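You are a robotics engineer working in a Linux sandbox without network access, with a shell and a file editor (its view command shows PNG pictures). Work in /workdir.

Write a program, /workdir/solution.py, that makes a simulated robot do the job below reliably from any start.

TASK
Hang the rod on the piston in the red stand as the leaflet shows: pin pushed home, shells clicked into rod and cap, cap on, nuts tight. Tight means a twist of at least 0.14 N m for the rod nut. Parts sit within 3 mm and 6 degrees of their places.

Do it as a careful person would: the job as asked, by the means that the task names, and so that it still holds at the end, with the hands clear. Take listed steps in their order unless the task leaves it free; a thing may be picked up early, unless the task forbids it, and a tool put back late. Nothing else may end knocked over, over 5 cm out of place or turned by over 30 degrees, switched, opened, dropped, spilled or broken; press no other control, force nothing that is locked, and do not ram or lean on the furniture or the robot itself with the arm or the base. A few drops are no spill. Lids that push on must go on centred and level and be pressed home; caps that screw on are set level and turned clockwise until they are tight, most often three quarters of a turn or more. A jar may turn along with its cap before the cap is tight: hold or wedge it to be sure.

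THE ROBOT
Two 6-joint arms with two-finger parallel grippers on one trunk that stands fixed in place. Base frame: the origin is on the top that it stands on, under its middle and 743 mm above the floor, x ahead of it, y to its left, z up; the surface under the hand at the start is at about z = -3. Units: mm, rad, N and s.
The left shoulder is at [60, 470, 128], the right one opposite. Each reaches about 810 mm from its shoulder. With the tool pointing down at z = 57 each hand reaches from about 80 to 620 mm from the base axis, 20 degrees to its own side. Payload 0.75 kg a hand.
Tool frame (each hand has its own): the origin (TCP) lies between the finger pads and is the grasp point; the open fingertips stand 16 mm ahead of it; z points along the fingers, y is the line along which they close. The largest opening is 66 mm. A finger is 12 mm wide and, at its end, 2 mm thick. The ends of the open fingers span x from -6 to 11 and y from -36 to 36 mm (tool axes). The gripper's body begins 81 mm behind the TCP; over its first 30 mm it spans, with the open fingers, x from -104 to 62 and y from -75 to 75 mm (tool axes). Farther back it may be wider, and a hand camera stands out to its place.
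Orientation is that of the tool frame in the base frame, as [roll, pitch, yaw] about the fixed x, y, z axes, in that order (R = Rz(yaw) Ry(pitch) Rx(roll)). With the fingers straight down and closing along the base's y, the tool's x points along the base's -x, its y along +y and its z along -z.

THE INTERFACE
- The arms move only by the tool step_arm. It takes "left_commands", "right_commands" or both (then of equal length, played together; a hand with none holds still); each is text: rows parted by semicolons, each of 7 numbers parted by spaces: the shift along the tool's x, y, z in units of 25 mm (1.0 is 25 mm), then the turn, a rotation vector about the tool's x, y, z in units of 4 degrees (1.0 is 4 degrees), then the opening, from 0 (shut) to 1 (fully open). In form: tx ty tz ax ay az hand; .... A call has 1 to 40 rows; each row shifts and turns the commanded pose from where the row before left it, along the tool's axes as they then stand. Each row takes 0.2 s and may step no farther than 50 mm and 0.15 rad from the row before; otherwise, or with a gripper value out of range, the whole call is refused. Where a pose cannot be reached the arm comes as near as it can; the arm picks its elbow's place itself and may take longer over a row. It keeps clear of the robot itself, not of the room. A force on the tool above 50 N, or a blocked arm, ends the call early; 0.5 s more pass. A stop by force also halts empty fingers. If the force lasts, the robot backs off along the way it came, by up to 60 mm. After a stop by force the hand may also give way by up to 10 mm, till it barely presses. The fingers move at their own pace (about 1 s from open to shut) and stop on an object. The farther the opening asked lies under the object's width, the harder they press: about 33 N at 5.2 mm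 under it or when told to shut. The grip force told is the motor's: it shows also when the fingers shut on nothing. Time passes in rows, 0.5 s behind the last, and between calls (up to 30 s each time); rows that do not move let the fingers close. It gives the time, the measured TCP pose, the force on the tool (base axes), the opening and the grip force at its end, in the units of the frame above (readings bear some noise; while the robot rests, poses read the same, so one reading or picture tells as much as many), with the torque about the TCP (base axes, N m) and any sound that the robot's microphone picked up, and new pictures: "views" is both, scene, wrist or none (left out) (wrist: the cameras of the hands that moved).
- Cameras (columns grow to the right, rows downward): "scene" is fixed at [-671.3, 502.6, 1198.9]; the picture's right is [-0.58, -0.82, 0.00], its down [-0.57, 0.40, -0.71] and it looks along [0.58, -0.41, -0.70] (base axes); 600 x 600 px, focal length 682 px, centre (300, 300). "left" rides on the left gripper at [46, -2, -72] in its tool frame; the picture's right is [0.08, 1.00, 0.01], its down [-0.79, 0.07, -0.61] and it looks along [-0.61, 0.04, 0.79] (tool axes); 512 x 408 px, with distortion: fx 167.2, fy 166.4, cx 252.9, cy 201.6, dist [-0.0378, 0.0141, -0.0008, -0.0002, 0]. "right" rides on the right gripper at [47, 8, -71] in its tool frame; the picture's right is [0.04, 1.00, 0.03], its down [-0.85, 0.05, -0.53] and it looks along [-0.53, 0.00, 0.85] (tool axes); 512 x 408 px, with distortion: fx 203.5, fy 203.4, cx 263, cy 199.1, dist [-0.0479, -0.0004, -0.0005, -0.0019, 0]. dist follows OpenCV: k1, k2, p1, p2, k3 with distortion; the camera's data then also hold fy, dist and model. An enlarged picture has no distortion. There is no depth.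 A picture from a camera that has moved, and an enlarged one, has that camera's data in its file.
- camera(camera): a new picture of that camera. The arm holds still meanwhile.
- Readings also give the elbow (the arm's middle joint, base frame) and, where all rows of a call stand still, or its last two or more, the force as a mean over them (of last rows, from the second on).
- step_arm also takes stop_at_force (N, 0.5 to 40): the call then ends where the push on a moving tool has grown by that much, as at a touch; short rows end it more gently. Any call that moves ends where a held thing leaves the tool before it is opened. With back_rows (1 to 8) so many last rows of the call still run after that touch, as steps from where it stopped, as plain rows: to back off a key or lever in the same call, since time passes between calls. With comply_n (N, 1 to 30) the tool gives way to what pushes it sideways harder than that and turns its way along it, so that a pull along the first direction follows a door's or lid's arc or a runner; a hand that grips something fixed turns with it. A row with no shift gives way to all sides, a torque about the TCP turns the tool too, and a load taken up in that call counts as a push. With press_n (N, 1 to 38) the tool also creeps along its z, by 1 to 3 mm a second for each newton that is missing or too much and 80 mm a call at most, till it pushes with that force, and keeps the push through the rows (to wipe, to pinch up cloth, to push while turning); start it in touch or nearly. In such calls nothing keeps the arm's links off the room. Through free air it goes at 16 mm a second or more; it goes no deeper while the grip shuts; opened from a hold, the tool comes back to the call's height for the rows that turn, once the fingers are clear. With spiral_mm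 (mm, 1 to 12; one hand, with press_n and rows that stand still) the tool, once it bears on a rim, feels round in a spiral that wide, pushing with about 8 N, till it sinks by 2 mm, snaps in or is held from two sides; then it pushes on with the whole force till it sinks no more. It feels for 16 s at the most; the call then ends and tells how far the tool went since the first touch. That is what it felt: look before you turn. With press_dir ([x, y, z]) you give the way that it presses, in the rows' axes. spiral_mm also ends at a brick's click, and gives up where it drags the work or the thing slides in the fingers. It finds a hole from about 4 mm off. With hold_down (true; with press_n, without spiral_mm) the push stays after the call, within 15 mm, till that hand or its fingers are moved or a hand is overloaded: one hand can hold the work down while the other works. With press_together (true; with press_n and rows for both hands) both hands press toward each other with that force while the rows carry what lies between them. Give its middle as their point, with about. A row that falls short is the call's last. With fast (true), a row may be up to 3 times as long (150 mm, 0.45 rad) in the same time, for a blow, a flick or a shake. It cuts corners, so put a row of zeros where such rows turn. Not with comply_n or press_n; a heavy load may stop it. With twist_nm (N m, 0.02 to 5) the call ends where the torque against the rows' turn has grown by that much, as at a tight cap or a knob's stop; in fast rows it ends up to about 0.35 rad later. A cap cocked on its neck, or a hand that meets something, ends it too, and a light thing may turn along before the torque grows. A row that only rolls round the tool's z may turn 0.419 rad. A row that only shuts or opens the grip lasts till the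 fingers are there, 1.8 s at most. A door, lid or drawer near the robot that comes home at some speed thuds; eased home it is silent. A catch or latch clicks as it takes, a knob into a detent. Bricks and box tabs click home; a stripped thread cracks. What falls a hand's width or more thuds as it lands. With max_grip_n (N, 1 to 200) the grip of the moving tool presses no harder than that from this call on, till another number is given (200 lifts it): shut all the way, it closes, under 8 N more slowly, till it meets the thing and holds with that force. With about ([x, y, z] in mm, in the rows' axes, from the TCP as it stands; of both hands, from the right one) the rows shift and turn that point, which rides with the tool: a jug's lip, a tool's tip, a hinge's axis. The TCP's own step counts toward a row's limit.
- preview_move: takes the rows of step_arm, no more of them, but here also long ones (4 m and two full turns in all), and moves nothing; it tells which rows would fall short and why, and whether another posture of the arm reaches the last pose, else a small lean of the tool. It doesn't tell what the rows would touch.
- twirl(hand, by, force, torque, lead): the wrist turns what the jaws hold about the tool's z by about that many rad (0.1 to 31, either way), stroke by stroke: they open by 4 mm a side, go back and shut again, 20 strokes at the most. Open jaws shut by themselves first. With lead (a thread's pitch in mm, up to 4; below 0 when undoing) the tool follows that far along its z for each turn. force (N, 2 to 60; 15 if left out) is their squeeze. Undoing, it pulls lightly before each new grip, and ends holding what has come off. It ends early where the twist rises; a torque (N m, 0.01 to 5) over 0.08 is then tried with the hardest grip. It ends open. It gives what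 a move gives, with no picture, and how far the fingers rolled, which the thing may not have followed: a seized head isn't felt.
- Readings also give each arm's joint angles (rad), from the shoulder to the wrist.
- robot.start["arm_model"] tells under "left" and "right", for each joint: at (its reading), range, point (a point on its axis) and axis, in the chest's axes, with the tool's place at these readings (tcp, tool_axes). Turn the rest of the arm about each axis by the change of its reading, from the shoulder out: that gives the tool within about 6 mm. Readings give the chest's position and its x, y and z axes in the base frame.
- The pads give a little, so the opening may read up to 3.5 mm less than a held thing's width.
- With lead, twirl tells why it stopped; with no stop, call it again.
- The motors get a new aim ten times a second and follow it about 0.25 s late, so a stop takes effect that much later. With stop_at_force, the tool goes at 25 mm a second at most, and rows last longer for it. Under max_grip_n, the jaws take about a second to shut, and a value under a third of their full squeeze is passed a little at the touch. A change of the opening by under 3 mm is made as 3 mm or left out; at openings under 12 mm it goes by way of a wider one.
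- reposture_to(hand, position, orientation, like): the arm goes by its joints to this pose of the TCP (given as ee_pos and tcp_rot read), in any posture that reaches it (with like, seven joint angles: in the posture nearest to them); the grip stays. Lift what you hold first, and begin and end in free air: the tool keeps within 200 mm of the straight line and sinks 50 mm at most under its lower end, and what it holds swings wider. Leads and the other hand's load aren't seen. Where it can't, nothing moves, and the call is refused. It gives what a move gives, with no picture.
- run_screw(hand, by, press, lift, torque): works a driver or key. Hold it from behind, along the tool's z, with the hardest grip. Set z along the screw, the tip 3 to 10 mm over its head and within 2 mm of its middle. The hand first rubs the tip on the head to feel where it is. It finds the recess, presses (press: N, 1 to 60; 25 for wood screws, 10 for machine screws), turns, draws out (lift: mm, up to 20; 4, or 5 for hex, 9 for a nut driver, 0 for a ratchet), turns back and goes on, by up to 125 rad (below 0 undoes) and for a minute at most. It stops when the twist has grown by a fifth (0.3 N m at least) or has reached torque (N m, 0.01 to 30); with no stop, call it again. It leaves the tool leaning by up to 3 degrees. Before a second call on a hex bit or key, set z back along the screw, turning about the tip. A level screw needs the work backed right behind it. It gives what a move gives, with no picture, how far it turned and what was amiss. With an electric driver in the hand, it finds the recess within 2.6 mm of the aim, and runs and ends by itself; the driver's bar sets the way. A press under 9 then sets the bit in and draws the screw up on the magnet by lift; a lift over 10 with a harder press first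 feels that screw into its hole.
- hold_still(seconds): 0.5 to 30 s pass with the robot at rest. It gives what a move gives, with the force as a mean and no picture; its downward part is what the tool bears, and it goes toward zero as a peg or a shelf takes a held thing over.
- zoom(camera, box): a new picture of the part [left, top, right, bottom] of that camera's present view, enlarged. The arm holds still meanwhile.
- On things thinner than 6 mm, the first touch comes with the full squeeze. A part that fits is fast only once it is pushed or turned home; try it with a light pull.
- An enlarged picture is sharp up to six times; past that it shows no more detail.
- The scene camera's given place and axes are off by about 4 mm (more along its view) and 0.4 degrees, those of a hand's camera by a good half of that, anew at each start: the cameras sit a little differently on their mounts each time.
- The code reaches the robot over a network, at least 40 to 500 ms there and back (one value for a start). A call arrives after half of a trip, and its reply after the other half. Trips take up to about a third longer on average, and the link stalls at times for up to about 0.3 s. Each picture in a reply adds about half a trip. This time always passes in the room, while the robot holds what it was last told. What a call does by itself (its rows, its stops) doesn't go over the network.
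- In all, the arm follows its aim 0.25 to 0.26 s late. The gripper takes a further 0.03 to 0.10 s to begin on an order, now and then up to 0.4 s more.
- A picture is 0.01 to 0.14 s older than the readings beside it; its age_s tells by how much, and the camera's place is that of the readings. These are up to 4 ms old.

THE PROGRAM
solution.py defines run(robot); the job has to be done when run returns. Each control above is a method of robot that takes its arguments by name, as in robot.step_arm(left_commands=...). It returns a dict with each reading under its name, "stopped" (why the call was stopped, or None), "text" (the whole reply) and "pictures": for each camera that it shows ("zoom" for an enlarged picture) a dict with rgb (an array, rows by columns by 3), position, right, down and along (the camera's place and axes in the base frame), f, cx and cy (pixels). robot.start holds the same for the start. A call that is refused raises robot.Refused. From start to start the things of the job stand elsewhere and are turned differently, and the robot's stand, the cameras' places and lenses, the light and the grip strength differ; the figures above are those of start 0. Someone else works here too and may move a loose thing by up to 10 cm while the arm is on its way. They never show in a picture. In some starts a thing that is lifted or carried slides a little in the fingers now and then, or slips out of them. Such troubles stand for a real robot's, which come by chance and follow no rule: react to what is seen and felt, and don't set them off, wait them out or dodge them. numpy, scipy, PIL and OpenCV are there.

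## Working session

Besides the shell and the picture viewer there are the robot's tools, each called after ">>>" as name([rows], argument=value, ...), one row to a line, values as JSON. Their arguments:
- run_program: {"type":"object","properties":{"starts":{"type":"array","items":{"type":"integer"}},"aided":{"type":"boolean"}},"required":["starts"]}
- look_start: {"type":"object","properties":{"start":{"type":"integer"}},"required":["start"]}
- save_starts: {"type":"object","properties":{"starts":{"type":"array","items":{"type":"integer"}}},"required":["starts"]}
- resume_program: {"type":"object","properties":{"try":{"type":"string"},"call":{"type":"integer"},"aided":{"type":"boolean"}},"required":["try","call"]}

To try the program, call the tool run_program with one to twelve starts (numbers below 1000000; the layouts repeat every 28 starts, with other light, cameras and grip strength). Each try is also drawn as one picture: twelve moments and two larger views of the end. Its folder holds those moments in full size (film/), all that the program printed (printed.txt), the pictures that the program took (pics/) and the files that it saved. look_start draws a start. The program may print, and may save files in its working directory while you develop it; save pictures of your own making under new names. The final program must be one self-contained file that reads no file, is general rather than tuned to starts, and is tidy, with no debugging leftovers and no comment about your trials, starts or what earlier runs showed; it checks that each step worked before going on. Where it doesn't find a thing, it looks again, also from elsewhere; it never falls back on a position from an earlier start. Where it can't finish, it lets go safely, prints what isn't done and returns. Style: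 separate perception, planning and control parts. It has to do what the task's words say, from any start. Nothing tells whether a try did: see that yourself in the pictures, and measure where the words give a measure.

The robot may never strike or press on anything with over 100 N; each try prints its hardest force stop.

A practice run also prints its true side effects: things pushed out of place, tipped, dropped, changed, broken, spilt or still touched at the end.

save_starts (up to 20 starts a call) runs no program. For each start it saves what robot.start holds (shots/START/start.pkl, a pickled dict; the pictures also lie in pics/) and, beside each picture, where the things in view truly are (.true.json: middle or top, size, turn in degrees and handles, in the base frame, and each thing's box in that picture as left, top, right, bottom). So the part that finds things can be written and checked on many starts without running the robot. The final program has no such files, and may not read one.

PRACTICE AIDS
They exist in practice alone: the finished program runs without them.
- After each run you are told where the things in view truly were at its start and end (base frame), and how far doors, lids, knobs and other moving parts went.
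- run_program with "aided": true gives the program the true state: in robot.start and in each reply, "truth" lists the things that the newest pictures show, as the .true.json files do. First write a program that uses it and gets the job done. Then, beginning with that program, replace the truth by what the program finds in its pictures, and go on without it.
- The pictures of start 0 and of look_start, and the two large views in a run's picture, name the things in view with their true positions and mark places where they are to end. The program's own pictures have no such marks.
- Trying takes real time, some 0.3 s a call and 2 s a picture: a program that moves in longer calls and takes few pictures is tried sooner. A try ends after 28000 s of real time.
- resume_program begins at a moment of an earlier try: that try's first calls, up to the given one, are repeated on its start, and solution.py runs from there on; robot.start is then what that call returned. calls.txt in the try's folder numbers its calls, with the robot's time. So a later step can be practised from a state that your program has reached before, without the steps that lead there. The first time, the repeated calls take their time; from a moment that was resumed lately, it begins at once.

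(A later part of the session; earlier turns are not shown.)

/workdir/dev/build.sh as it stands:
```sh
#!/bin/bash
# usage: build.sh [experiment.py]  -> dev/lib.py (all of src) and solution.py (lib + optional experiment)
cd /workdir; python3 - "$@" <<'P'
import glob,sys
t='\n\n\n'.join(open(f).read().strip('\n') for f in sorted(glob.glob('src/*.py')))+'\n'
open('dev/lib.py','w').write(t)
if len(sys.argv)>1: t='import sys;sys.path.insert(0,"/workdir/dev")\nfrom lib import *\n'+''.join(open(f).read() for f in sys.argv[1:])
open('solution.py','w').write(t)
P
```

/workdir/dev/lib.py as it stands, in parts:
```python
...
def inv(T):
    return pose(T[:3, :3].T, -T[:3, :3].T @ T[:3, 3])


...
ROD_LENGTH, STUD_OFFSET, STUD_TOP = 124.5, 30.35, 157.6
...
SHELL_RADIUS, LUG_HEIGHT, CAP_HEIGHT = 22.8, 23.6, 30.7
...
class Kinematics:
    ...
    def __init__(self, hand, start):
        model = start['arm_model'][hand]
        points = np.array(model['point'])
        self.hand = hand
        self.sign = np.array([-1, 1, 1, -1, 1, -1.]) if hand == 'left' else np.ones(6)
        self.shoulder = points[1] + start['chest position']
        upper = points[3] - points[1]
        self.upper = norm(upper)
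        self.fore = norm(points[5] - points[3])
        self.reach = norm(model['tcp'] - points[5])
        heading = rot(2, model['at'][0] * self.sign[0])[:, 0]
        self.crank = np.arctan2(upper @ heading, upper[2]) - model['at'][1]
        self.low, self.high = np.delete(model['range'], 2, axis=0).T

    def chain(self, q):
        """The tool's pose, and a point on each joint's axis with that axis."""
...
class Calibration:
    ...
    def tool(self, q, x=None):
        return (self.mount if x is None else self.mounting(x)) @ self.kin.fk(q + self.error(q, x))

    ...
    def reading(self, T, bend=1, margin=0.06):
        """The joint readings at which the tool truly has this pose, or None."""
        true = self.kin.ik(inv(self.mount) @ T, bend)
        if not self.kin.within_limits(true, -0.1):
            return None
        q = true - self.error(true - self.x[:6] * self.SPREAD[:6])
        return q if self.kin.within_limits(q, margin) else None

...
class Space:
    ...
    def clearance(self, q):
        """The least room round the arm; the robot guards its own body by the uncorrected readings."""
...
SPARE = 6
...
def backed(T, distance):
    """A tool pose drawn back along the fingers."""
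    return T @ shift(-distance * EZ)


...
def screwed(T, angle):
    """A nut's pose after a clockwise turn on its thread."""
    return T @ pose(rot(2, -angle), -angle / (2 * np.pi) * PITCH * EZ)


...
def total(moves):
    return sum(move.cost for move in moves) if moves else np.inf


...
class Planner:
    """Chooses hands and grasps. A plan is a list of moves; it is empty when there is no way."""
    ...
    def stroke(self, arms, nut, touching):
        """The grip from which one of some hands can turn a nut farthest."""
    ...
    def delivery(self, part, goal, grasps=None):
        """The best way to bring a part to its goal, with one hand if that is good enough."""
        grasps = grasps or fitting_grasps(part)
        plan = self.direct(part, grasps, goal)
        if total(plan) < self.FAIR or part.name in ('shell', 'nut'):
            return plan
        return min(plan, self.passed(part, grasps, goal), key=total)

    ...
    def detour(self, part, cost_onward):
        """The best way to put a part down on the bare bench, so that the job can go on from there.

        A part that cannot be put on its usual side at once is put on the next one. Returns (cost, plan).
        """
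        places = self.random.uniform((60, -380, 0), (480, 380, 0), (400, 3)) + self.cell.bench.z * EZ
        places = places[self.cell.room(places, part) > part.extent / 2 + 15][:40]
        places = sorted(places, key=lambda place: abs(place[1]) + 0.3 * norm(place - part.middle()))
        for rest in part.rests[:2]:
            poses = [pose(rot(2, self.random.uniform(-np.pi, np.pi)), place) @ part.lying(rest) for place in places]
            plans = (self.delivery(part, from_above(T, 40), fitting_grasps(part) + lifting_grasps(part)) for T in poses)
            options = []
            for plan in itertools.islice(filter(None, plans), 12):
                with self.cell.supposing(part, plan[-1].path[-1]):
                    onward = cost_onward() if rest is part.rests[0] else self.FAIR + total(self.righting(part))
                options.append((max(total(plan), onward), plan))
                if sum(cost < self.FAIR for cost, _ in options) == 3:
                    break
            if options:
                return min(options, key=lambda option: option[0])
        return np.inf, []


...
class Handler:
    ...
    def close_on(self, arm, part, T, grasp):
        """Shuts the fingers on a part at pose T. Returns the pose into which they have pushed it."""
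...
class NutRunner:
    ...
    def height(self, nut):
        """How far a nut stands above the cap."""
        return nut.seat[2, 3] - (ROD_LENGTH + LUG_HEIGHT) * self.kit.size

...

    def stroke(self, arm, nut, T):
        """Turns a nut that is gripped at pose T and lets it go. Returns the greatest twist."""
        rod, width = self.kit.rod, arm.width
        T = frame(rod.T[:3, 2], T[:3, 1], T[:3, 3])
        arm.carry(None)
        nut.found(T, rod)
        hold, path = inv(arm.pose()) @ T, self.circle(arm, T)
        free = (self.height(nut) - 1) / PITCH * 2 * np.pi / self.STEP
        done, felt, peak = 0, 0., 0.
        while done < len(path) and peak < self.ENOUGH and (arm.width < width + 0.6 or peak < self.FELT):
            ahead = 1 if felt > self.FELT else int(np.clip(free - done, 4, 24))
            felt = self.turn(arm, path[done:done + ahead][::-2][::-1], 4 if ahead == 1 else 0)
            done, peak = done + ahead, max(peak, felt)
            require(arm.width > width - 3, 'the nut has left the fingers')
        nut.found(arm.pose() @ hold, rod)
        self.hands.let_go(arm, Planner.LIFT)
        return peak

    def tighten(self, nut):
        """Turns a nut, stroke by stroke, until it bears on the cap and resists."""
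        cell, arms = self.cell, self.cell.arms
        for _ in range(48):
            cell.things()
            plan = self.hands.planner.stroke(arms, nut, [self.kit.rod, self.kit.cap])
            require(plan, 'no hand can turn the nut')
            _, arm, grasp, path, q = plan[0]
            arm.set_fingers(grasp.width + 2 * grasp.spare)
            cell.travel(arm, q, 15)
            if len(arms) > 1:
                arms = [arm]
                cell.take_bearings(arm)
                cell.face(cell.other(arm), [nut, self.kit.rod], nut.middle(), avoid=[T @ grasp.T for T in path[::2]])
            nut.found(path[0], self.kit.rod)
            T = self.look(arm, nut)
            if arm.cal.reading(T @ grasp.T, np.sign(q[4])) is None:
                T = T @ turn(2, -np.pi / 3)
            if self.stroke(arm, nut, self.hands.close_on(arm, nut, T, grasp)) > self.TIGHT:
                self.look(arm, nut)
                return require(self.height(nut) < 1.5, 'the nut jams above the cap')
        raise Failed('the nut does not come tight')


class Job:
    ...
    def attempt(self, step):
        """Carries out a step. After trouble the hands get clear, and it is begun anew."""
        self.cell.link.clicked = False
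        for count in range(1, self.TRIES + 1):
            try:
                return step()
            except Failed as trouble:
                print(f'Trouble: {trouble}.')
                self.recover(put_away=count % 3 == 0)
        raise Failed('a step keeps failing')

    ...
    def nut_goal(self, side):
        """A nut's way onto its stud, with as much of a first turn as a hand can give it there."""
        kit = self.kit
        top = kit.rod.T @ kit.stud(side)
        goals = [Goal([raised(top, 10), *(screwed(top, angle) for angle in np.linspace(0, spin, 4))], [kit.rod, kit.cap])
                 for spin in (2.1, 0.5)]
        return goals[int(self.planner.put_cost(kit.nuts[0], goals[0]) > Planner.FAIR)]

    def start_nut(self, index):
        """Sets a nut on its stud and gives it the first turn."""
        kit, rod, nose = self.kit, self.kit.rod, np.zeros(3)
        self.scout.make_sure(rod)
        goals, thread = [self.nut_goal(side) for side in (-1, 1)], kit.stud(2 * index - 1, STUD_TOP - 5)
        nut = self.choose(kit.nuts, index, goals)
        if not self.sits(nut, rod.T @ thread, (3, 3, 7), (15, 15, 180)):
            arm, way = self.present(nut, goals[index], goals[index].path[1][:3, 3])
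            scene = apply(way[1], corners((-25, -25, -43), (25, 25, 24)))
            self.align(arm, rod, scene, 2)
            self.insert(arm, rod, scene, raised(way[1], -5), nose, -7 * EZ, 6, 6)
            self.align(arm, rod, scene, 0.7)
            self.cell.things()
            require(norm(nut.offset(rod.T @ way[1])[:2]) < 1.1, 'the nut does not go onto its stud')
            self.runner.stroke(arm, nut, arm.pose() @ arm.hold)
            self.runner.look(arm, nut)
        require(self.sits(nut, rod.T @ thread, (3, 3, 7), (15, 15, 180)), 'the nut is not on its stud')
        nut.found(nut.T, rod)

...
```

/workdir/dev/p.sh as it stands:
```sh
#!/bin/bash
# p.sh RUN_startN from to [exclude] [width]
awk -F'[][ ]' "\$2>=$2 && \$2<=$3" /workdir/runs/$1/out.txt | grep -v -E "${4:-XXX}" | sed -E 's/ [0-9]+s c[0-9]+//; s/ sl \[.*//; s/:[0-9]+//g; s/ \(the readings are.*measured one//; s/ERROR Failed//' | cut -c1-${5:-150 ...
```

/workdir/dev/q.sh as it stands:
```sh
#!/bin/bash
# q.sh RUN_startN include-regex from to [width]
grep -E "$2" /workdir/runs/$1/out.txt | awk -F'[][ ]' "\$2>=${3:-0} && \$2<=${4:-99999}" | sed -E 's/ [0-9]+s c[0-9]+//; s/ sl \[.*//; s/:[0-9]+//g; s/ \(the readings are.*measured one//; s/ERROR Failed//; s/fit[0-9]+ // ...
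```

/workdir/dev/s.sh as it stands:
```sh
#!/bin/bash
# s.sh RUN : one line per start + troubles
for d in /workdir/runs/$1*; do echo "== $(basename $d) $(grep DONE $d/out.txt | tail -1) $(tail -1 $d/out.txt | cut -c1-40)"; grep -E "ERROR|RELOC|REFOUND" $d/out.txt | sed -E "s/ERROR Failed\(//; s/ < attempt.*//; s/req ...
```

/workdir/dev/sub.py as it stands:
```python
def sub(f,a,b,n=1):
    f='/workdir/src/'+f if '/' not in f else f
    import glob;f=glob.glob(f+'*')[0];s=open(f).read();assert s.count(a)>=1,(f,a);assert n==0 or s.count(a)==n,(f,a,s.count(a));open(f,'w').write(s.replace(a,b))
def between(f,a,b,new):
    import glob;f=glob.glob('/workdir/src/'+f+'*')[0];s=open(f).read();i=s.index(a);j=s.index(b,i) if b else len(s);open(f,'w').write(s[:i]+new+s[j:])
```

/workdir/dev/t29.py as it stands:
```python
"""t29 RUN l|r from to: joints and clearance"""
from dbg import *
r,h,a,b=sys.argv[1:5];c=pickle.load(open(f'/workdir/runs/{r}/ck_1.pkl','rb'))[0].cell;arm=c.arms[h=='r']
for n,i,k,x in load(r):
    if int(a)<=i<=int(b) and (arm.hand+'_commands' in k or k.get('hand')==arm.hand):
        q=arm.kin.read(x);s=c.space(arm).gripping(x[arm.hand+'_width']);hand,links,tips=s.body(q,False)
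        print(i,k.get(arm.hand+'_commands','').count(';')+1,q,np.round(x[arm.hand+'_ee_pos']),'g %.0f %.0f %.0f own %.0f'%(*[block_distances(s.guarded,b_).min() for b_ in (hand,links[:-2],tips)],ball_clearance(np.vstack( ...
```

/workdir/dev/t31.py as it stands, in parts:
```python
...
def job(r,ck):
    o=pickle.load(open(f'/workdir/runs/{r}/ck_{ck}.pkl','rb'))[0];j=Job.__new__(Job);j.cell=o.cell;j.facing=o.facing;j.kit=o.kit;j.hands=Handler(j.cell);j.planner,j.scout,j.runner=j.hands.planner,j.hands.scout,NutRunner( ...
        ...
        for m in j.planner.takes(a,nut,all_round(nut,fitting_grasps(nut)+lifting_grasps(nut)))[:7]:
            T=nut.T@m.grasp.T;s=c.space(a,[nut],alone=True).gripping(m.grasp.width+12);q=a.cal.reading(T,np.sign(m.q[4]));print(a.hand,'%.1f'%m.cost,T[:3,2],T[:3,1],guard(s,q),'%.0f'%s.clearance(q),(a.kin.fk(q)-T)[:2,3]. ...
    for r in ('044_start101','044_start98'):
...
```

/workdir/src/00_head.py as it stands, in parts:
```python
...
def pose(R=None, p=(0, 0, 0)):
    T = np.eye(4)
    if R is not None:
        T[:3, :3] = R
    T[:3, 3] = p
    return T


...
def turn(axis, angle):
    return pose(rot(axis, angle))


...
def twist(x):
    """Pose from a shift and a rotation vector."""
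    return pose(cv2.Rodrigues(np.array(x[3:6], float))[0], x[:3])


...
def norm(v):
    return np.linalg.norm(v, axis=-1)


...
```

```bash
cd /workdir/dev; export PYTHONPATH=.:$PYTHONPATH; cat > /tmp/p.py <<'E'
from sub import *
between('23',"# T: the tool's pose",'def pinches','''SPARE = 6  # mm between each open finger and a part, as a rule
Grasp = namedtuple('Grasp', 'T width cost spare', defaults=[SPARE])  # T: the tool's pose in the part's frame


''')
between('35','''        """Joint readings, a step apart''','''    def turn(''','''        """Joint readings, a step apart, that turn a gripped nut from pose T on, as far as the hand can still leave it."""
        space, hold = self.cell.space(arm, [self.kit.rod, self.kit.cap]), inv(T) @ arm.pose()
        path, bend = [arm.q], np.sign(arm.q[4])
        while len(path) * self.STEP < 5.6:
            q = arm.cal.reading(screwed(T, len(path) * self.STEP) @ hold, bend, 0.12 if path[3:] else 0.03)
            if q is None or norm(q - path[-1]) > 0.3 or space.clearance(q) < 0:
                break
            path.append(q)
        while path and arm.cal.reading(backed(arm.cal.tool(path[-1]), Planner.LIFT + 4), bend) is None:
            path.pop()
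        return path[1:]

''')
E
python3 /tmp/p.py; ./build.sh dev/e11.py; sed -i 's/m.grasp.width+12/m.grasp.width+2*m.grasp.spare/' t31.py; python3 t31.py 2>&1 | head -40; cat > /tmp/a.py <<'E'
from t31 import *
j=job('044_start96',8);c=j.cell;nut=min(j.kit.nuts,key=lambda n:abs(n.T[1,3]))
t=time.time();g=j.nut_goal(-1);print(time.time()-t)
t=time.time();print(total(j.planner.delivery(nut,g)),time.time()-t)
t=time.time();cost,plan=j.planner.detour(nut,lambda:total(j.planner.delivery(nut,g)));print(cost,[(m.arm.hand,m.cost,m.path[-1][:3,3]) for m in plan],time.time()-t)
j=job('044_start85',10)
for nut in j.kit.nuts:
    t=time.time();m=j.planner.stroke(j.cell.arms,nut,[j.kit.rod,j.kit.cap])[0];print(m.arm.hand,m.cost,m.grasp.cost*3,len(m.path)*15,time.time()-t)
E
python3 /tmp/a.py
```

```text
left 8.0 [-0.09 -0.33 -0.94] [-0.25 -0.91  0.34] [7, 45, 5] 2 [-0. -1.]
left 8.0 [-0.09 -0.33 -0.94] [-0.25 -0.91  0.34] [7, 45, 5] 2 [-0. -1.]
left 17.3 [-0.17 -0.29 -0.94] [-0.48 -0.81  0.34] [15, 54, 4] -0 [-0. -1.]
left 17.3 [-0.17 -0.29 -0.94] [-0.48 -0.81  0.34] [15, 54, 4] -0 [-0. -1.]
right 6.7 [-0.09 -0.33 -0.94] [-0.25 -0.91  0.34] [6, 44, 6] 4 [ 3. -1.]
right 6.7 [-0.09 -0.33 -0.94] [-0.25 -0.91  0.34] [6, 44, 6] 4 [ 3. -1.]
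right 16.3 [-0.17 -0.29 -0.94] [-0.48 -0.81  0.34] [12, 52, 6] 3 [ 3. -1.]
right 16.3 [-0.17 -0.29 -0.94] [-0.48 -0.81  0.34] [12, 52, 6] 3 [ 3. -1.]
right 22.6 [-0.13  0.45 -0.88] [0.47 0.81 0.34] [1, 64, 17] -2 [-1. -1.]
right 27.3 [-0.24  0.24 -0.94] [ 0.66 -0.67 -0.34] [3, 62, 4] -2 [2. 1.]
right 27.3 [-0.24  0.24 -0.94] [ 0.66 -0.67 -0.34] [3, 62, 4] -2 [2. 1.]
044_start101
left 5.1 [ 0.06 -0.86 -0.5 ] [8, 66, 12] [-1.53  0.31  2.26  0.01 -0.49 -1.56] [-11.  -3.]
left 11.1 [ 0.06 -0.86 -0.5 ] [27, 62, 5] [-1.55  0.31  2.26 -0.03 -0.49  1.61] [-11.  -3.]
right 2.5 [ 0.31  0.49 -0.81] [17, 63, 19] [ 1.66  0.21  2.1  -0.87  0.51  2.4 ] [ 8. -7.]
right 3.4 [ 0.46  0.65 -0.61] [15, 61, 13] [ 1.77  0.25  2.23  1.49 -0.61  0.2 ] [ 1. -3.]
right 5.1 [ 0.31  0.49 -0.81] [22, 59, 15] [ 1.68  0.22  2.09 -0.89  0.52 -0.72] [ 9. -7.]
right 5.1 [ 0.46  0.65 -0.61] [19, 59, 13] [ 1.79  0.27  2.22 -1.64  0.66  0.21] [ 9. -4.]
044_start98
right 1.9 [ 0.5   0.44 -0.75] [15, 67, 13] [ 1.85  0.19  2.13  2.03 -0.79 -0.35] [-6.  1.]
right 2.0 [ 0.34  0.67 -0.66] [48, 99, 27] [ 1.78  0.11  2.36  1.38 -0.51  0.33] [-9.  5.]
right 2.3 [ 0.5   0.44 -0.75] [10, 65, 10] [ 1.87  0.21  2.12  2.03 -0.8   2.81] [-6.  1.]
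right 4.1 [ 0.34  0.48 -0.81] [23, 75, 19] [ 1.78  0.14  2.17  2.19 -0.6   2.59] [-5. -2.]
0.20341920852661133
inf 0.3675220012664795
10.017399569586795 [('right', np.float64(6.689366579694988), array([76.77, -6.36, -4.56])), ('right', np.float64(3.3280329898918075), array([ 80.59, -83.91,  -4.13]))] 34.45496726036072
left 17.054993083662495 18.0 135 0.1957685947418213
left 11.067574113488257 6.0 180 0.3583717346191406
```

```bash
cd /workdir/dev; export PYTHONPATH=.:$PYTHONPATH; cat > /tmp/p.py <<'E'
from sub import *
sub('24','options.append((max(total(plan), onward), plan))','options.append((max(total(plan), onward) + 0.1 * min(total(plan), onward), plan))')
E
python3 /tmp/p.py; ./build.sh dev/e11.py
```

```text
(no output)
```

>>> resume_program(try="044_start96", call=499, aided=true)

```text
start 96: the program ran to its end; ended at 2215 s after 656 calls; force stops 0; side effects: none; picture: runs/045_start96/film.png
truly, at the start (base frame, mm): studded rod middle [108.0, 177.0, 7.0], turned 161.0 degrees; wrist pin middle [179.0, 332.0, 19.0], turned -92.0 degrees; rod cap middle [336.0, -87.0, 12.0], turned 36.0 degrees; bearing shell middle [188.0, -305.0, 8.0], turned -2.0 degrees; bearing shell middle [202.0, -424.0, 8.0], turned -110.0 degrees; rod nut middle [77.0, -7.0, 2.0], turned -94.0 degrees; leaflet middle [377.0, 218.0, 121.0], turned -81.0 degrees; bare piston middle [176.0, 11.0, 37.0], turned 178.0 degrees
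truly, at the end (base frame, mm): studded rod middle [177.0, 12.0, 115.0], turned 178.0 degrees; wrist pin middle [177.0, 11.0, 40.0], turned 88.0 degrees; rod cap middle [177.0, 13.0, 187.0], turned 178.0 degrees; bearing shell middle [177.0, 12.0, 159.0], turned -1.0 degrees; bearing shell middle [177.0, 13.0, 183.0], turned -2.0 degrees; rod nut middle [176.0, -19.0, 203.0], turned -12.0 degrees; rod nut middle [178.0, 45.0, 202.0], turned 110.0 degrees; leaflet middle [377.0, 218.0, 121.0], turned -81.0 degrees
```

>>> resume_program(try="044_start85", call=742, aided=true)

```text
start 85: the program ran to its end; ended at 2134 s after 677 calls; force stops 0; side effects: none; picture: runs/046_start85/film.png
truly, at the start (base frame, mm): studded rod middle [399.0, -150.0, 6.0], turned -12.0 degrees; wrist pin middle [382.0, -251.0, 18.0], turned 89.0 degrees; rod cap middle [528.0, 372.0, 11.0], turned 177.0 degrees; bearing shell middle [484.0, 234.0, 7.0], turned 135.0 degrees; bearing shell middle [398.0, 317.0, 7.0], turned 178.0 degrees; rod nut middle [529.0, 126.0, 1.0], turned -134.0 degrees; rod nut middle [273.0, 130.0, 1.0], turned 61.0 degrees; leaflet middle [176.0, -106.0, 125.0], turned 90.0 degrees; bare piston middle [377.0, 69.0, 36.0], turned -1.0 degrees
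truly, at the end (base frame, mm): studded rod middle [377.0, 69.0, 114.0], turned -1.0 degrees; wrist pin middle [378.0, 70.0, 38.0], turned -91.0 degrees; rod cap middle [377.0, 68.0, 185.0], turned -1.0 degrees; bearing shell middle [377.0, 68.0, 181.0], turned -1.0 degrees; bearing shell middle [377.0, 69.0, 157.0], turned 179.0 degrees; rod nut middle [377.0, 100.0, 200.0], turned -125.0 degrees; rod nut middle [376.0, 36.0, 200.0], turned 62.0 degrees
```

```bash
cd /workdir/dev; ./s.sh 045 10; ./s.sh 046 10; ./q.sh 045_start96 'grip nut' | head -4; ./q.sh 046_start85 'stroke peak' 0 9999 130| tail -22
```

```text
== 045_start96 [1153 2202s c86] DONE pin checked [1155 2214s c86] END
[535 987s] RELOCATED nut [ 80.73 -84.4 1.43]
== 046_start85 [1414 2113s c48] DONE pin checked [1419 2134s c48] END
[1078 1602s] 'the left arm cannot move straight there') line < slide < let_go < stroke < tighten < tighten_nut < <lambda>
[1083 1611s] 'the left arm stopped: out of reach') check < send < follow < traverse < travel < tighten < tighten_nut < <lambda>
[1360 2039s] 'the left arm stopped: stopped in row 8 (left hand): the held thing left the tool; the commanded pose is now the measured one') check < s
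[511] grip nut right dw -2.63
[552] grip nut left dw -0.29
[609] grip nut right dw -0.29
[663] grip nut left dw -0.29
[883] stroke peak 0.04 3 4
[906] stroke peak 0.05 4 2
[923] stroke peak 0.11 10 9
[942] stroke peak 0.08 5 7
[958] stroke peak 0.07 6 6
[975] stroke peak 0.07 7 6
[996] stroke peak 0.07 6 7
[1015] stroke peak 0.11 11 0
[1029] stroke peak 0.13 8 13
[1054] stroke peak 0.09 5 9 8 6
[1119] stroke peak 0.32 7 3 1 6 8 4 2 8 0 7 8 7 7 20 14/12.6 14/12.6 23/12.6 25/12.8 21/12.8 32/12.8
[1140] stroke peak 0.09 6 9 6
[1161] stroke peak 0.09 4 8 9 7
[1183] stroke peak 0.07 4 6 4
[1202] stroke peak 0.10 9 8 6
[1219] stroke peak 0.11 10 8 7
[1237] stroke peak 0.09 5 8 8
[1255] stroke peak 0.10 6 10 8
[1278] stroke peak 0.10 2 9 8 6 9
[1308] stroke peak 0.31 3 7 6 4 3 9 7 11 27 21/12.6 31/12.8
[1334] stroke peak 0.42 42
[1386] stroke peak 0.42 41
```

```bash
cd /workdir/dev; export PYTHONPATH=.:$PYTHONPATH; cp ../runs/044_start85/ck_1.pkl ../runs/046_start85/; python3 t29.py 046_start85 l 1068 1090 | head -30; ./p.sh 046_start85 1078 1084 TRUTH 200; ./p.sh 046_start85 1334 1392 'fit|travel|settle' 200;  python3 t29.py 046_start85 l 1355 1364 | head -30
```

```text
1068 2 [-1.01  0.52  0.91  0.2   1.54 -0.75] [377.  41. 211.] g 309 115 331 own 27 
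1069 2 [-0.98  0.48  0.97  0.13  1.47 -0.5 ] [377.  41. 211.] g 319 117 329 own 29 
1070 2 [-0.95  0.45  1.01  0.05  1.43 -0.23] [378.  41. 211.] g 320 117 331 own 31 
1071 2 [-0.92  0.45  1.01 -0.03  1.43  0.04] [378.  40. 212.] g 318 117 335 own 31 
1072 2 [-0.89  0.47  0.98 -0.11  1.45  0.31] [378.  40. 212.] g 321 117 341 own 30 
1073 2 [-0.87  0.51  0.91 -0.18  1.52  0.57] [378.  40. 212.] g 329 116 347 own 27 
1074 2 [-0.84  0.56  0.83 -0.24  1.61  0.82] [379.  40. 213.] g 337 114 350 own 24 
1075 2 [-0.83  0.64  0.69 -0.29  1.73  1.04] [379.  40. 214.] g 348 113 351 own 19 
1076 2 [-0.82  0.72  0.54 -0.32  1.85  1.2 ] [380.  40. 214.] g 358 111 353 own 14 
1077 4 [-0.82  0.73  0.52 -0.31  1.86  1.2 ] [380.  41. 214.] g 358 111 353 own 13 
1078 3 [-0.82  0.73  0.53 -0.31  1.86  1.2 ] [380.  41. 214.] g 358 111 350 own 13 
1079 4 [-0.82  0.73  0.51 -0.31  1.87  1.2 ] [381.  42. 216.] g 359 111 351 own 13 
1080 4 [-0.82  0.74  0.49 -0.3   1.88  1.2 ] [382.  42. 219.] g 361 111 353 own 12 
1082 3 [-0.82  0.74  0.49 -0.3   1.88  1.2 ] [382.  42. 219.] g 361 111 353 own 12 
1083 29 [-0.93  0.47  0.23  0.09  1.75 -0.06] [378.  73. 446.] g 370 117 400 own 18 OOR
1084 4 [-0.93  0.47  0.22  0.09  1.75 -0.06] [378.  75. 451.] g 370 117 400 own 18 
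1086 11 [-1.    0.73  0.42  0.17  1.9  -0.92] [375.  36. 239.] g 322 111 354 own 12 
[1078] ('the left arm cannot move straight there') line < slide < let_go < stroke < tighten < tighten_nut < <lambda> < attempt
[1083]   >> step_arm left hand out of reach, approached as far as the arm can: row 15 (row 15: the arm is stretched; short by 11.0 mm and 0.052 rad)
[1083] ('the left arm stopped: out of reach') check < send < follow < traverse < travel < tighten < tighten_nut < <lambda> < attempt

[1334] stroke peak 0.42 42
[1337] nutlook h 0.32 yaw 3.13 rod [ 0.53 -0.02 -7.71]
[1337]    TRUTH rod[ 0  0 78] y0 t0 pin[1 0 2] y-89 t90 cap[  1   1 149] y0 t180 shell[  1   1 145] y-1 t180 shell[  0   1 121] y180 t0 nut[  6  32 164] y-112 t0 nut[ -5 -30 164] y63 t0
[1337] DONE first nut tight
[1337] CHECKPOINT 13 call 1337
[1345] nutlook h 0.37 yaw 8.67 rod [ 0.64 -0.02 -7.71]
[1359] grip nut left dw -0.26
[1360]   >> step_arm stopped in row 8 (left hand): the held thing left the tool; the commanded pose is now the measured one
[1360] ('the left arm stopped: stopped in row 8 (left hand): the held thing left the tool; the commanded pose is now the measured one') check < send < turn < stroke < tighten < tighten_nut < <lambda> 
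[1360]    TRUTH rod[ 0  0 78] y0 t0 pin[1 0 2] y-89 t90 cap[  1   1 149] y0 t180 shell[  1   1 145] y-1 t180 shell[  0   1 121] y180 t0 nut[  6  32 164] y-112 t0 nut[ -5 -30 164] y63 t0
[1373] nutlook h 0.31 yaw 1.64 rod [-0.66 0.54 -5.11]
[1382] grip nut left dw -0.06
[1386] stroke peak 0.42 41
[1389] nutlook h 0.36 yaw 54.56 rod [-0.4 0.14 -7.78]
[1389]    TRUTH rod[ 0 -1 78] y0 t0 pin[1 0 2] y-90 t90 cap[  0  -2 149] y0 t180 shell[  0  -2 145] y-1 t180 shell[  0  -1 121] y180 t0 nut[  5  30 164] y-124 t0 nut[ -6 -33 164] y63 t0
[1389] DONE second nut tight
[1389] CHECKPOINT 14 call 1389

1355 1 [-0.82  0.49  0.92 -0.03  1.76 -2.42] [385. 112. 215.] g 349 116 361 own 14 
1356 1 [-0.82  0.48  0.93 -0.03  1.76 -2.42] [385. 112. 215.] g 349 116 361 own 14 
1357 1 [-0.82  0.49  0.92 -0.03  1.76 -2.42] [386. 112. 215.] g 349 116 362 own 14 
1358 1 [-0.82  0.49  0.92 -0.03  1.76 -2.42] [386. 113. 214.] g 349 116 362 own 13 
1359 3 [-0.82  0.49  0.92 -0.03  1.76 -2.42] [385. 113. 214.] g 349 116 365 own 13 
1360 12 [-0.81  0.51  0.89 -0.02  1.78 -1.53] [393. 116. 213.] g 363 116 378 own 17 
1361 4 [-0.81  0.51  0.89 -0.02  1.78 -1.53] [393. 116. 213.] g 363 116 378 own 17 
1362 4 [-0.81  0.51  0.89 -0.02  1.78 -1.53] [393. 116. 212.] g 363 116 378 own 17 
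1363 3 [-0.81  0.51  0.89 -0.02  1.77 -1.53] [394. 115. 212.] g 363 116 376 own 17 
1364 7 [-0.81  0.56  0.69 -0.03  1.93 -1.53] [394. 114. 244.] g 379 114 388 own 10 
```

```bash
cd /workdir/dev; export PYTHONPATH=.:$PYTHONPATH; cat > /tmp/p.py <<'E'
from sub import *
sub('20','''        self.low, self.high = np.delete(model['range'], 2, axis=0).T
''','''        self.low, self.high = np.delete(model['range'], 2, axis=0).T
        self.low[2] = self.crank + 0.15  # the elbow is never to be quite straight
''')
sub('35','Planner.LIFT + 4), bend) is None','Planner.LIFT + 4), bend, 0.11) is None')
sub('35','''    def stroke(self, arm, nut, T):
        """Turns a nut that is gripped at pose T and lets it go. Returns the greatest twist."""''','''    def stroke(self, arm, nut, T, height):
        """Turns a nut that is gripped at pose T, so high above the cap, and lets it go. Returns the greatest twist."""''')
sub('35','free = (self.height(nut) - 1)','free = (height - 1)')
sub('35','self.hands.close_on(arm, nut, T, grasp)) > self.TIGHT','self.hands.close_on(arm, nut, T, grasp), self.height(nut)) > self.TIGHT')
sub('36','self.runner.stroke(arm, nut, arm.pose() @ arm.hold)','self.runner.stroke(arm, nut, arm.pose() @ arm.hold, STUD_TOP - ROD_LENGTH - LUG_HEIGHT)')
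sub('36','''            except Failed as trouble:
                print(f'Trouble''','''            except Exception as trouble:  # whatever it was, the hands have to get clear
                print(f'Trouble''')
E
python3 /tmp/p.py; ./build.sh dev/e11.py; python3 lint.py | grep -v "unused local\|top$"; python3 /tmp/a.py | tail -2
```

```text
once []
attrs {'simplices', 'jac', 'Refused', 'bases', 'equations', 'neighbors', '_replace'}
long [(1503, 127)]
left 17.054993083662495 18.0 135 0.1707768440246582
left 11.067574113488257 6.0 180 0.3052809238433838
```

>>> run_program(starts=[102,103,105,106,107,108,109,110,111,113,124,129], aided=true)

```text
start 102: the program ran to its end; ended at 1947 s after 1142 calls; force stops 0; side effects: none; picture: runs/047_start102/film.png
truly, at the start (base frame, mm): studded rod middle [87.0, 186.0, 7.0], turned -169.0 degrees; wrist pin middle [147.0, 339.0, 18.0], turned -87.0 degrees; rod cap middle [20.0, -214.0, 12.0], turned 168.0 degrees; bearing shell middle [323.0, -331.0, 7.0], turned -156.0 degrees; bearing shell middle [88.0, -307.0, 7.0], turned -167.0 degrees; rod nut middle [94.0, 30.0, 2.0], turned -72.0 degrees; rod nut middle [267.0, 3.0, 2.0], turned -137.0 degrees; leaflet middle [450.0, 310.0, 132.0], turned -75.0 degrees; lead chart middle [758.0, 348.0, 131.0], turned 93.0 degrees
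truly, at the end (base frame, mm): studded rod middle [173.0, 19.0, 107.0], turned -176.0 degrees; wrist pin middle [172.0, 19.0, 37.0], turned 94.0 degrees; rod cap middle [172.0, 19.0, 174.0], turned 3.0 degrees; bearing shell middle [173.0, 19.0, 147.0], turned 4.0 degrees; bearing shell middle [172.0, 19.0, 170.0], turned 3.0 degrees; rod nut middle [171.0, 49.0, 188.0], turned 140.0 degrees; rod nut middle [174.0, -10.0, 188.0], turned 19.0 degrees; leaflet middle [450.0, 310.0, 132.0], turned -75.0 degrees

start 103: the program ran to its end; ended at 2231 s after 1135 calls; force stops 0; side effects: none; picture: runs/047_start103/film.png
truly, at the start (base frame, mm): studded rod middle [166.0, 225.0, 2.0], turned 177.0 degrees; wrist pin middle [120.0, 292.0, 13.0], turned -86.0 degrees; rod cap middle [25.0, -118.0, 7.0], turned -85.0 degrees; bearing shell middle [300.0, -291.0, 3.0], turned -3.0 degrees; bearing shell middle [77.0, -298.0, 3.0], turned 46.0 degrees; rod nut middle [249.0, -304.0, -2.0], turned -106.0 degrees; rod nut middle [195.0, -390.0, -2.0], turned 144.0 degrees; leaflet middle [442.0, 297.0, 119.0], turned -75.0 degrees; lead chart middle [731.0, 316.0, 135.0], turned 94.0 degrees
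truly, at the end (base frame, mm): studded rod middle [153.0, -27.0, 103.0], turned -175.0 degrees; wrist pin middle [152.0, -27.0, 33.0], turned 95.0 degrees; rod cap middle [153.0, -27.0, 170.0], turned 4.0 degrees; bearing shell middle [153.0, -27.0, 166.0], turned 5.0 degrees; bearing shell middle [153.0, -27.0, 143.0], turned 5.0 degrees; rod nut middle [151.0, 3.0, 184.0], turned -176.0 degrees; rod nut middle [156.0, -57.0, 184.0], turned 80.0 degrees; leaflet middle [442.0, 297.0, 119.0], turned -75.0 degrees

start 105: the program ran to its end; ended at 448 s after 240 calls; force stops 0; side effects: wj pin is still touched; picture: runs/047_start105/film.png
truly, at the start (base frame, mm): studded rod middle [29.0, 153.0, 2.0], turned -160.0 degrees; wrist pin middle [97.0, 254.0, 13.0], turned -85.0 degrees; rod cap middle [234.0, -127.0, 7.0], turned -156.0 degrees; bearing shell middle [91.0, -162.0, 1.0], turned 125.0 degrees; bearing shell middle [190.0, -329.0, 3.0], turned 158.0 degrees; rod nut middle [203.0, -443.0, -2.0], turned -146.0 degrees; rod nut middle [405.0, -236.0, -2.0], turned 54.0 degrees; leaflet middle [423.0, 158.0, 120.0], turned -79.0 degrees; lead chart middle [708.0, 285.0, 120.0], turned 95.0 degrees
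truly, at the end (base frame, mm): studded rod middle [133.0, -62.0, 99.0], turned 5.0 degrees; wrist pin middle [98.0, 256.0, 66.0], turned -85.0 degrees; rod cap middle [234.0, -127.0, 7.0], turned -156.0 degrees; bearing shell middle [91.0, -162.0, 1.0], turned 125.0 degrees; bearing shell middle [190.0, -329.0, 3.0], turned 158.0 degrees; bare piston middle [133.0, -64.0, 29.0], turned -175.0 degrees; leaflet middle [423.0, 158.0, 120.0], turned -79.0 degrees

start 106: the program ran to its end; ended at 602 s after 298 calls; force stops 0; side effects: wj shell0 is still touched; picture: runs/047_start106/film.png
truly, at the start (base frame, mm): studded rod middle [317.0, 210.0, 3.0], turned -156.0 degrees; wrist pin middle [187.0, 313.0, 14.0], turned -93.0 degrees; rod cap middle [196.0, -194.0, 8.0], turned 156.0 degrees; bearing shell middle [409.0, 25.0, 3.0], turned 158.0 degrees; bearing shell middle [200.0, -306.0, 3.0], turned 166.0 degrees; rod nut middle [77.0, -354.0, -2.0], turned 138.0 degrees; rod nut middle [353.0, 29.0, -2.0], turned -143.0 degrees; bare piston middle [182.0, -8.0, 31.0], turned 177.0 degrees; leaflet middle [549.0, 293.0, 120.0], turned -91.0 degrees
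truly, at the end (base frame, mm): studded rod middle [183.0, -6.0, 107.0], turned 177.0 degrees; wrist pin middle [183.0, -7.0, 34.0], turned -94.0 degrees; rod cap middle [196.0, -194.0, 8.0], turned 156.0 degrees; bearing shell middle [411.0, 24.0, 56.0], turned 157.0 degrees; bearing shell middle [200.0, -306.0, 3.0], turned 166.0 degrees; rod nut middle [353.0, 29.0, -2.0], turned -143.0 degrees; bare piston middle [182.0, -7.0, 31.0], turned 177.0 degrees; leaflet middle [549.0, 293.0, 120.0], turned -91.0 degrees; lead chart middle [796.0, 265.0, 125.0], turned 87.0 degrees

start 107: the program ran to its end; ended at 1922 s after 1078 calls; force stops 0; side effects: none; picture: runs/047_start107/film.png
truly, at the start (base frame, mm): studded rod middle [114.0, 175.0, 8.0], turned -140.0 degrees; wrist pin middle [142.0, 312.0, 19.0], turned -86.0 degrees; rod cap middle [284.0, 38.0, 12.0], turned 112.0 degrees; bearing shell middle [75.0, -114.0, 9.0], turned 75.0 degrees; bearing shell middle [72.0, -295.0, 9.0], turned 29.0 degrees; rod nut middle [1.0, -225.0, 4.0], turned 112.0 degrees; rod nut middle [169.0, -128.0, 4.0], turned 13.0 degrees; bare piston middle [173.0, -7.0, 35.0], turned -176.0 degrees; leaflet middle [440.0, 247.0, 130.0], turned -92.0 degrees
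truly, at the end (base frame, mm): studded rod middle [174.0, -6.0, 106.0], turned 4.0 degrees; wrist pin middle [173.0, -7.0, 37.0], turned 94.0 degrees; rod cap middle [174.0, -6.0, 170.0], turned 4.0 degrees; bearing shell middle [174.0, -6.0, 166.0], turned -176.0 degrees; bearing shell middle [174.0, -6.0, 144.0], turned -176.0 degrees; rod nut middle [171.0, 23.0, 184.0], turned 49.0 degrees; rod nut middle [176.0, -35.0, 184.0], turned -70.0 degrees; leaflet middle [440.0, 247.0, 130.0], turned -92.0 degrees

start 108: the program ran to its end; ended at 1948 s after 1036 calls; force stops 0; side effects: none; picture: runs/047_start108/film.png
truly, at the start (base frame, mm): studded rod middle [232.0, 186.0, 2.0], turned -179.0 degrees; wrist pin middle [197.0, 339.0, 13.0], turned -96.0 degrees; rod cap middle [328.0, -22.0, 7.0], turned 108.0 degrees; bearing shell middle [124.0, 122.0, 3.0], turned -11.0 degrees; bearing shell middle [162.0, -346.0, 3.0], turned -178.0 degrees; rod nut middle [132.0, -235.0, -3.0], turned 9.0 degrees; rod nut middle [323.0, -319.0, -3.0], turned 141.0 degrees; leaflet middle [546.0, 264.0, 114.0], turned -101.0 degrees
truly, at the end (base frame, mm): studded rod middle [175.0, 20.0, 105.0], turned -6.0 degrees; wrist pin middle [175.0, 20.0, 33.0], turned 84.0 degrees; rod cap middle [175.0, 21.0, 173.0], turned -5.0 degrees; bearing shell middle [175.0, 21.0, 146.0], turned -5.0 degrees; bearing shell middle [175.0, 21.0, 169.0], turned 175.0 degrees; rod nut middle [177.0, 51.0, 187.0], turned -65.0 degrees; rod nut middle [172.0, -9.0, 187.0], turned -128.0 degrees; leaflet middle [546.0, 264.0, 114.0], turned -101.0 degrees

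start 109: the program ran to its end; ended at 1865 s after 1030 calls; force stops 0; side effects: none; picture: runs/047_start109/film.png
truly, at the start (base frame, mm): studded rod middle [182.0, 144.0, 2.0], turned 171.0 degrees; wrist pin middle [151.0, 310.0, 13.0], turned -88.0 degrees; rod cap middle [305.0, -47.0, 7.0], turned -98.0 degrees; bearing shell middle [343.0, -229.0, 2.0], turned -60.0 degrees; bearing shell middle [248.0, -437.0, 2.0], turned -69.0 degrees; rod nut middle [307.0, -158.0, -3.0], turned -13.0 degrees; rod nut middle [403.0, -146.0, -3.0], turned 82.0 degrees; leaflet middle [461.0, 231.0, 128.0], turned -76.0 degrees; lead chart middle [762.0, 309.0, 128.0], turned 92.0 degrees; bare piston middle [171.0, -10.0, 30.0], turned -178.0 degrees
truly, at the end (base frame, mm): studded rod middle [170.0, -11.0, 103.0], turned -177.0 degrees; wrist pin middle [169.0, -10.0, 32.0], turned 93.0 degrees; rod cap middle [170.0, -11.0, 170.0], turned -177.0 degrees; bearing shell middle [170.0, -11.0, 143.0], turned 3.0 degrees; bearing shell middle [170.0, -11.0, 166.0], turned -178.0 degrees; rod nut middle [168.0, 19.0, 184.0], turned -3.0 degrees; rod nut middle [171.0, -41.0, 184.0], turned 131.0 degrees; leaflet middle [461.0, 231.0, 128.0], turned -76.0 degrees

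start 110: the program ran to its end; ended at 1669 s after 1010 calls; force stops 0; side effects: none; picture: runs/047_start110/film.png
truly, at the start (base frame, mm): studded rod middle [268.0, 192.0, 9.0], turned -173.0 degrees; wrist pin middle [189.0, 341.0, 21.0], turned -96.0 degrees; rod cap middle [331.0, -187.0, 14.0], turned 79.0 degrees; bearing shell middle [178.0, -134.0, 10.0], turned 89.0 degrees; bearing shell middle [275.0, -11.0, 10.0], turned -21.0 degrees; rod nut middle [310.0, 8.0, 4.0], turned -92.0 degrees; rod nut middle [176.0, -99.0, 4.0], turned 156.0 degrees; leaflet middle [506.0, 181.0, 138.0], turned -93.0 degrees; bare piston middle [165.0, 22.0, 39.0], turned 174.0 degrees
truly, at the end (base frame, mm): studded rod middle [165.0, 22.0, 116.0], turned -5.0 degrees; wrist pin middle [164.0, 22.0, 41.0], turned -96.0 degrees; rod cap middle [165.0, 22.0, 186.0], turned -6.0 degrees; bearing shell middle [165.0, 22.0, 182.0], turned 174.0 degrees; bearing shell middle [165.0, 22.0, 159.0], turned 175.0 degrees; rod nut middle [168.0, 54.0, 202.0], turned 136.0 degrees; rod nut middle [162.0, -9.0, 201.0], turned -162.0 degrees; leaflet middle [506.0, 181.0, 138.0], turned -93.0 degrees

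start 111: the program ran to its end; ended at 1804 s after 1053 calls; force stops 0; side effects: none; picture: runs/047_start111/film.png
truly, at the start (base frame, mm): studded rod middle [151.0, 223.0, 3.0], turned -163.0 degrees; wrist pin middle [140.0, 321.0, 14.0], turned -84.0 degrees; rod cap middle [403.0, -204.0, 8.0], turned -51.0 degrees; bearing shell middle [245.0, -376.0, 4.0], turned 4.0 degrees; bearing shell middle [207.0, -166.0, 4.0], turned 161.0 degrees; rod nut middle [132.0, 94.0, -2.0], turned -27.0 degrees; rod nut middle [240.0, -296.0, -2.0], turned 99.0 degrees; bare piston middle [182.0, 3.0, 31.0], turned -174.0 degrees; leaflet middle [397.0, 375.0, 121.0], turned -63.0 degrees
truly, at the end (base frame, mm): studded rod middle [181.0, 3.0, 106.0], turned 7.0 degrees; wrist pin middle [181.0, 3.0, 34.0], turned 96.0 degrees; rod cap middle [181.0, 3.0, 175.0], turned 7.0 degrees; bearing shell middle [181.0, 3.0, 148.0], turned -174.0 degrees; bearing shell middle [181.0, 3.0, 171.0], turned -173.0 degrees; rod nut middle [178.0, 33.0, 189.0], turned -169.0 degrees; leaflet middle [397.0, 375.0, 121.0], turned -63.0 degrees

start 113: the program ran to its end; ended at 1521 s after 772 calls; force stops 0; side effects: wj rod nut0 is still touched; picture: runs/047_start113/film.png
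truly, at the start (base frame, mm): studded rod middle [399.0, -150.0, 6.0], turned -12.0 degrees; wrist pin middle [382.0, -251.0, 18.0], turned 89.0 degrees; rod cap middle [528.0, 372.0, 11.0], turned 177.0 degrees; bearing shell middle [484.0, 235.0, 7.0], turned 135.0 degrees; bearing shell middle [398.0, 317.0, 7.0], turned 178.0 degrees; rod nut middle [529.0, 126.0, 1.0], turned -134.0 degrees; rod nut middle [273.0, 131.0, 1.0], turned 61.0 degrees; bare piston middle [377.0, 69.0, 36.0], turned -1.0 degrees; leaflet middle [176.0, -106.0, 125.0], turned 90.0 degrees
truly, at the end (base frame, mm): studded rod middle [376.0, 68.0, 114.0], turned -1.0 degrees; wrist pin middle [377.0, 70.0, 38.0], turned -91.0 degrees; rod cap middle [377.0, 66.0, 185.0], turned -1.0 degrees; bearing shell middle [377.0, 66.0, 181.0], turned -1.0 degrees; bearing shell middle [376.0, 67.0, 156.0], turned 179.0 degrees; rod nut middle [530.0, 125.0, 53.0], turned -133.0 degrees; bare piston middle [377.0, 70.0, 36.0], turned -1.0 degrees; leaflet middle [176.0, -106.0, 125.0], turned 90.0 degrees

start 124: the program ran to its end; ended at 2685 s after 1408 calls; force stops 1, the hardest at 57 N; side effects: none; picture: runs/047_start124/film.png
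truly, at the start (base frame, mm): studded rod middle [108.0, 177.0, 7.0], turned 161.0 degrees; wrist pin middle [179.0, 332.0, 19.0], turned -92.0 degrees; rod cap middle [336.0, -87.0, 12.0], turned 36.0 degrees; bearing shell middle [188.0, -305.0, 8.0], turned -2.0 degrees; bearing shell middle [202.0, -424.0, 8.0], turned -110.0 degrees; rod nut middle [47.0, -100.0, 2.0], turned -5.0 degrees; rod nut middle [77.0, -7.0, 2.0], turned -94.0 degrees; leaflet middle [377.0, 218.0, 121.0], turned -81.0 degrees; bare piston middle [176.0, 11.0, 37.0], turned 178.0 degrees
truly, at the end (base frame, mm): studded rod middle [175.0, 11.0, 115.0], turned 178.0 degrees; wrist pin middle [174.0, 11.0, 40.0], turned 88.0 degrees; rod cap middle [175.0, 10.0, 187.0], turned 178.0 degrees; bearing shell middle [175.0, 10.0, 159.0], turned -2.0 degrees; bearing shell middle [175.0, 10.0, 183.0], turned -1.0 degrees; rod nut middle [174.0, -22.0, 202.0], turned -28.0 degrees; rod nut middle [176.0, 42.0, 202.0], turned -13.0 degrees; leaflet middle [377.0, 218.0, 121.0], turned -81.0 degrees

start 129: the program ran to its end; ended at 1826 s after 1094 calls; force stops 0; side effects: none; picture: runs/047_start129/film.png
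truly, at the start (base frame, mm): studded rod middle [223.0, 173.0, 6.0], turned -143.0 degrees; wrist pin middle [127.0, 301.0, 17.0], turned -86.0 degrees; rod cap middle [49.0, -142.0, 11.0], turned -39.0 degrees; bearing shell middle [244.0, -94.0, 7.0], turned -10.0 degrees; bearing shell middle [311.0, -39.0, 7.0], turned 29.0 degrees; rod nut middle [304.0, -100.0, 1.0], turned 80.0 degrees; rod nut middle [334.0, -123.0, 1.0], turned -29.0 degrees; leaflet middle [433.0, 293.0, 128.0], turned -89.0 degrees; bare piston middle [157.0, -18.0, 33.0], turned -176.0 degrees
truly, at the end (base frame, mm): studded rod middle [156.0, -17.0, 106.0], turned 3.0 degrees; wrist pin middle [156.0, -18.0, 36.0], turned -88.0 degrees; rod cap middle [156.0, -16.0, 173.0], turned 3.0 degrees; bearing shell middle [156.0, -16.0, 169.0], turned 3.0 degrees; bearing shell middle [156.0, -16.0, 147.0], turned 3.0 degrees; rod nut middle [154.0, 14.0, 186.0], turned 41.0 degrees; rod nut middle [157.0, -45.0, 187.0], turned -19.0 degrees; leaflet middle [433.0, 293.0, 128.0], turned -89.0 degrees
```

```bash
cd /workdir/dev; ./s.sh 047 6 170
```

```text
== 047_start102 [1137 1923s c200] DONE pin checked [1142 1947s c200] END
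[300 503s] 'the shell is not where it should be') measure < sight < approach < pick < acquire < fetch < present < lay_shell < fit_shell < <lambda>
[327 551s] REFOUND shell [ 404.25 -367.77 7.71] [ 0.01 -0.01 1. ]
[578 901s] 'the nut does not go onto its stud') start_nut < <lambda>
== 047_start103 [1132 2217s c207] DONE pin checked [1135 2230s c207] END
[612 1120s] 'the nut does not go onto its stud') start_nut < <lambda>
== 047_start105 [205 349s c118] DONE rod in the piston [240 448s c162] END
[219 378s] 'the right arm finds no clear way') connect < route < travel < acquire < fetch < present < start_pin
[221 381s] 'the right arm finds no clear way') connect < route < travel < acquire < fetch < present < start_pin
[223 386s] 'the right arm finds no clear way') connect < route < travel < acquire < fetch < present < start_pin
[225 391s] 'the right arm finds no clear way') connect < route < travel < acquire < fetch < present < start_pin
[227 400s] 'the right arm finds no clear way') connect < route < travel < acquire < fetch < present < start_pin
[229 405s] 'the right arm finds no clear way') connect < route < travel < acquire < fetch < present < start_pin
== 047_start106 [258 502s c124] DONE pin pushed home [298 601s c153] END
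[276 542s] 'the left arm finds no clear way') connect < route < travel < acquire < fetch < present < lay_shell < fit_shell < <lambda>
[278 545s] 'the left arm finds no clear way') connect < route < travel < acquire < fetch < present < lay_shell < fit_shell < <lambda>
[280 549s] 'the left arm finds no clear way') connect < route < travel < acquire < fetch < present < lay_shell < fit_shell < <lambda>
[282 553s] 'the left arm finds no clear way') connect < route < travel < acquire < fetch < present < lay_shell < fit_shell < <lambda>
[284 560s] 'the left arm finds no clear way') connect < route < travel < acquire < fetch < present < lay_shell < fit_shell < <lambda>
[286 563s] 'the left arm finds no clear way') connect < route < travel < acquire < relocate < arrange < fetch < present < lay_shell < fit_shell < <lambda>
== 047_start107 [1075 1909s c193] DONE pin checked [1078 1922s c194] END
== 047_start108 [1033 1933s c203] DONE pin checked [1036 1948s c203] END
[585 1070s] RELOCATED nut [345.79 36.81 -2.82]
== 047_start109 [1025 1833s c200] DONE pin checked [1030 1865s c201] END
== 047_start110 [1007 1657s c187] DONE pin checked [1010 1669s c188] END
[552 855s] 'the nut does not go onto its stud') start_nut < <lambda>
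== 047_start111 [1049 1788s c197] DONE pin checked [1053 1804s c197] END
[79 210s] 'the left arm stopped: stopped in row 9 (left hand): the held thing left the tool; the commanded pose is now the measured one') check < send < follow < slide < 
[105 246s] REFOUND rod [148.12 221.48 3.07] [-1. -0. -0.]
[338 584s] 'the right arm stopped: stopped in row 6 (right hand): the held thing left the tool; the commanded pose is now the measured one') check < send < follow < trave
[362 618s] REFOUND shell [ 239.71 -273.36 2.84] [ 0.01 -0.03 1. ]
== 047_start113 [735 1216s c195] DONE first nut on [772 1520s c529] END
[300 494s] 'the left arm finds no clear way') connect < route < travel < reach_for < drive_pin
[302 498s] 'the left arm finds no clear way') connect < route < travel < reach_for < drive_pin
[304 502s] 'the left arm finds no clear way') connect < route < travel < reach_for < drive_pin
[306 506s] 'the left arm finds no clear way') connect < route < travel < reach_for < drive_pin
[308 510s] 'the left arm finds no clear way') connect < route < travel < reach_for < drive_pin
[310 514s] 'the left arm finds no clear way') connect < route < travel < reach_for < drive_pin
== 047_start124 [1403 2668s c403] DONE pin checked [1408 2684s c403] END
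[486 860s] 'the right arm stopped: out of reach') check < send < follow < settle < close_on < pick < acquire < relocate < arrange < fetch < present < start_nut < <lambda>
[502 919s] 'the left arm stopped: out of reach') check < send < follow < slide < close_on < pick < acquire < relocate < arrange < fetch < present < start_nut < <lambda>
[524 988s] 'the fingers did not close well on the nut') close_on < pick < acquire < relocate < arrange < fetch < present < start_nut < <lambda>
[558 1044s] REFOUND nut [ 73.23 -10.65 1.31] [-0.01 0.01 1. ]
[582 1110s] 'the right arm stopped: stopped in row 1 (right hand): the force on the tool passed its limit at 57 N (the readings are from after the stop); the commanded po
[614 1189s] 'the right arm stopped: out of reach') check < send < follow < slide < pick < acquire < relocate < arrange < fetch < present < start_nut < <lambda>
== 047_start129 [1092 1810s c204] DONE pin checked [1094 1826s c204] END
[616 953s] 'the nut is not where it should be') measure < sight < approach < pick < acquire < fetch < present < start_nut < <lambda>
[645 987s] REFOUND nut [307.43 -30.48 1.8 ] [ 0.01 -0.01 1. ]
```

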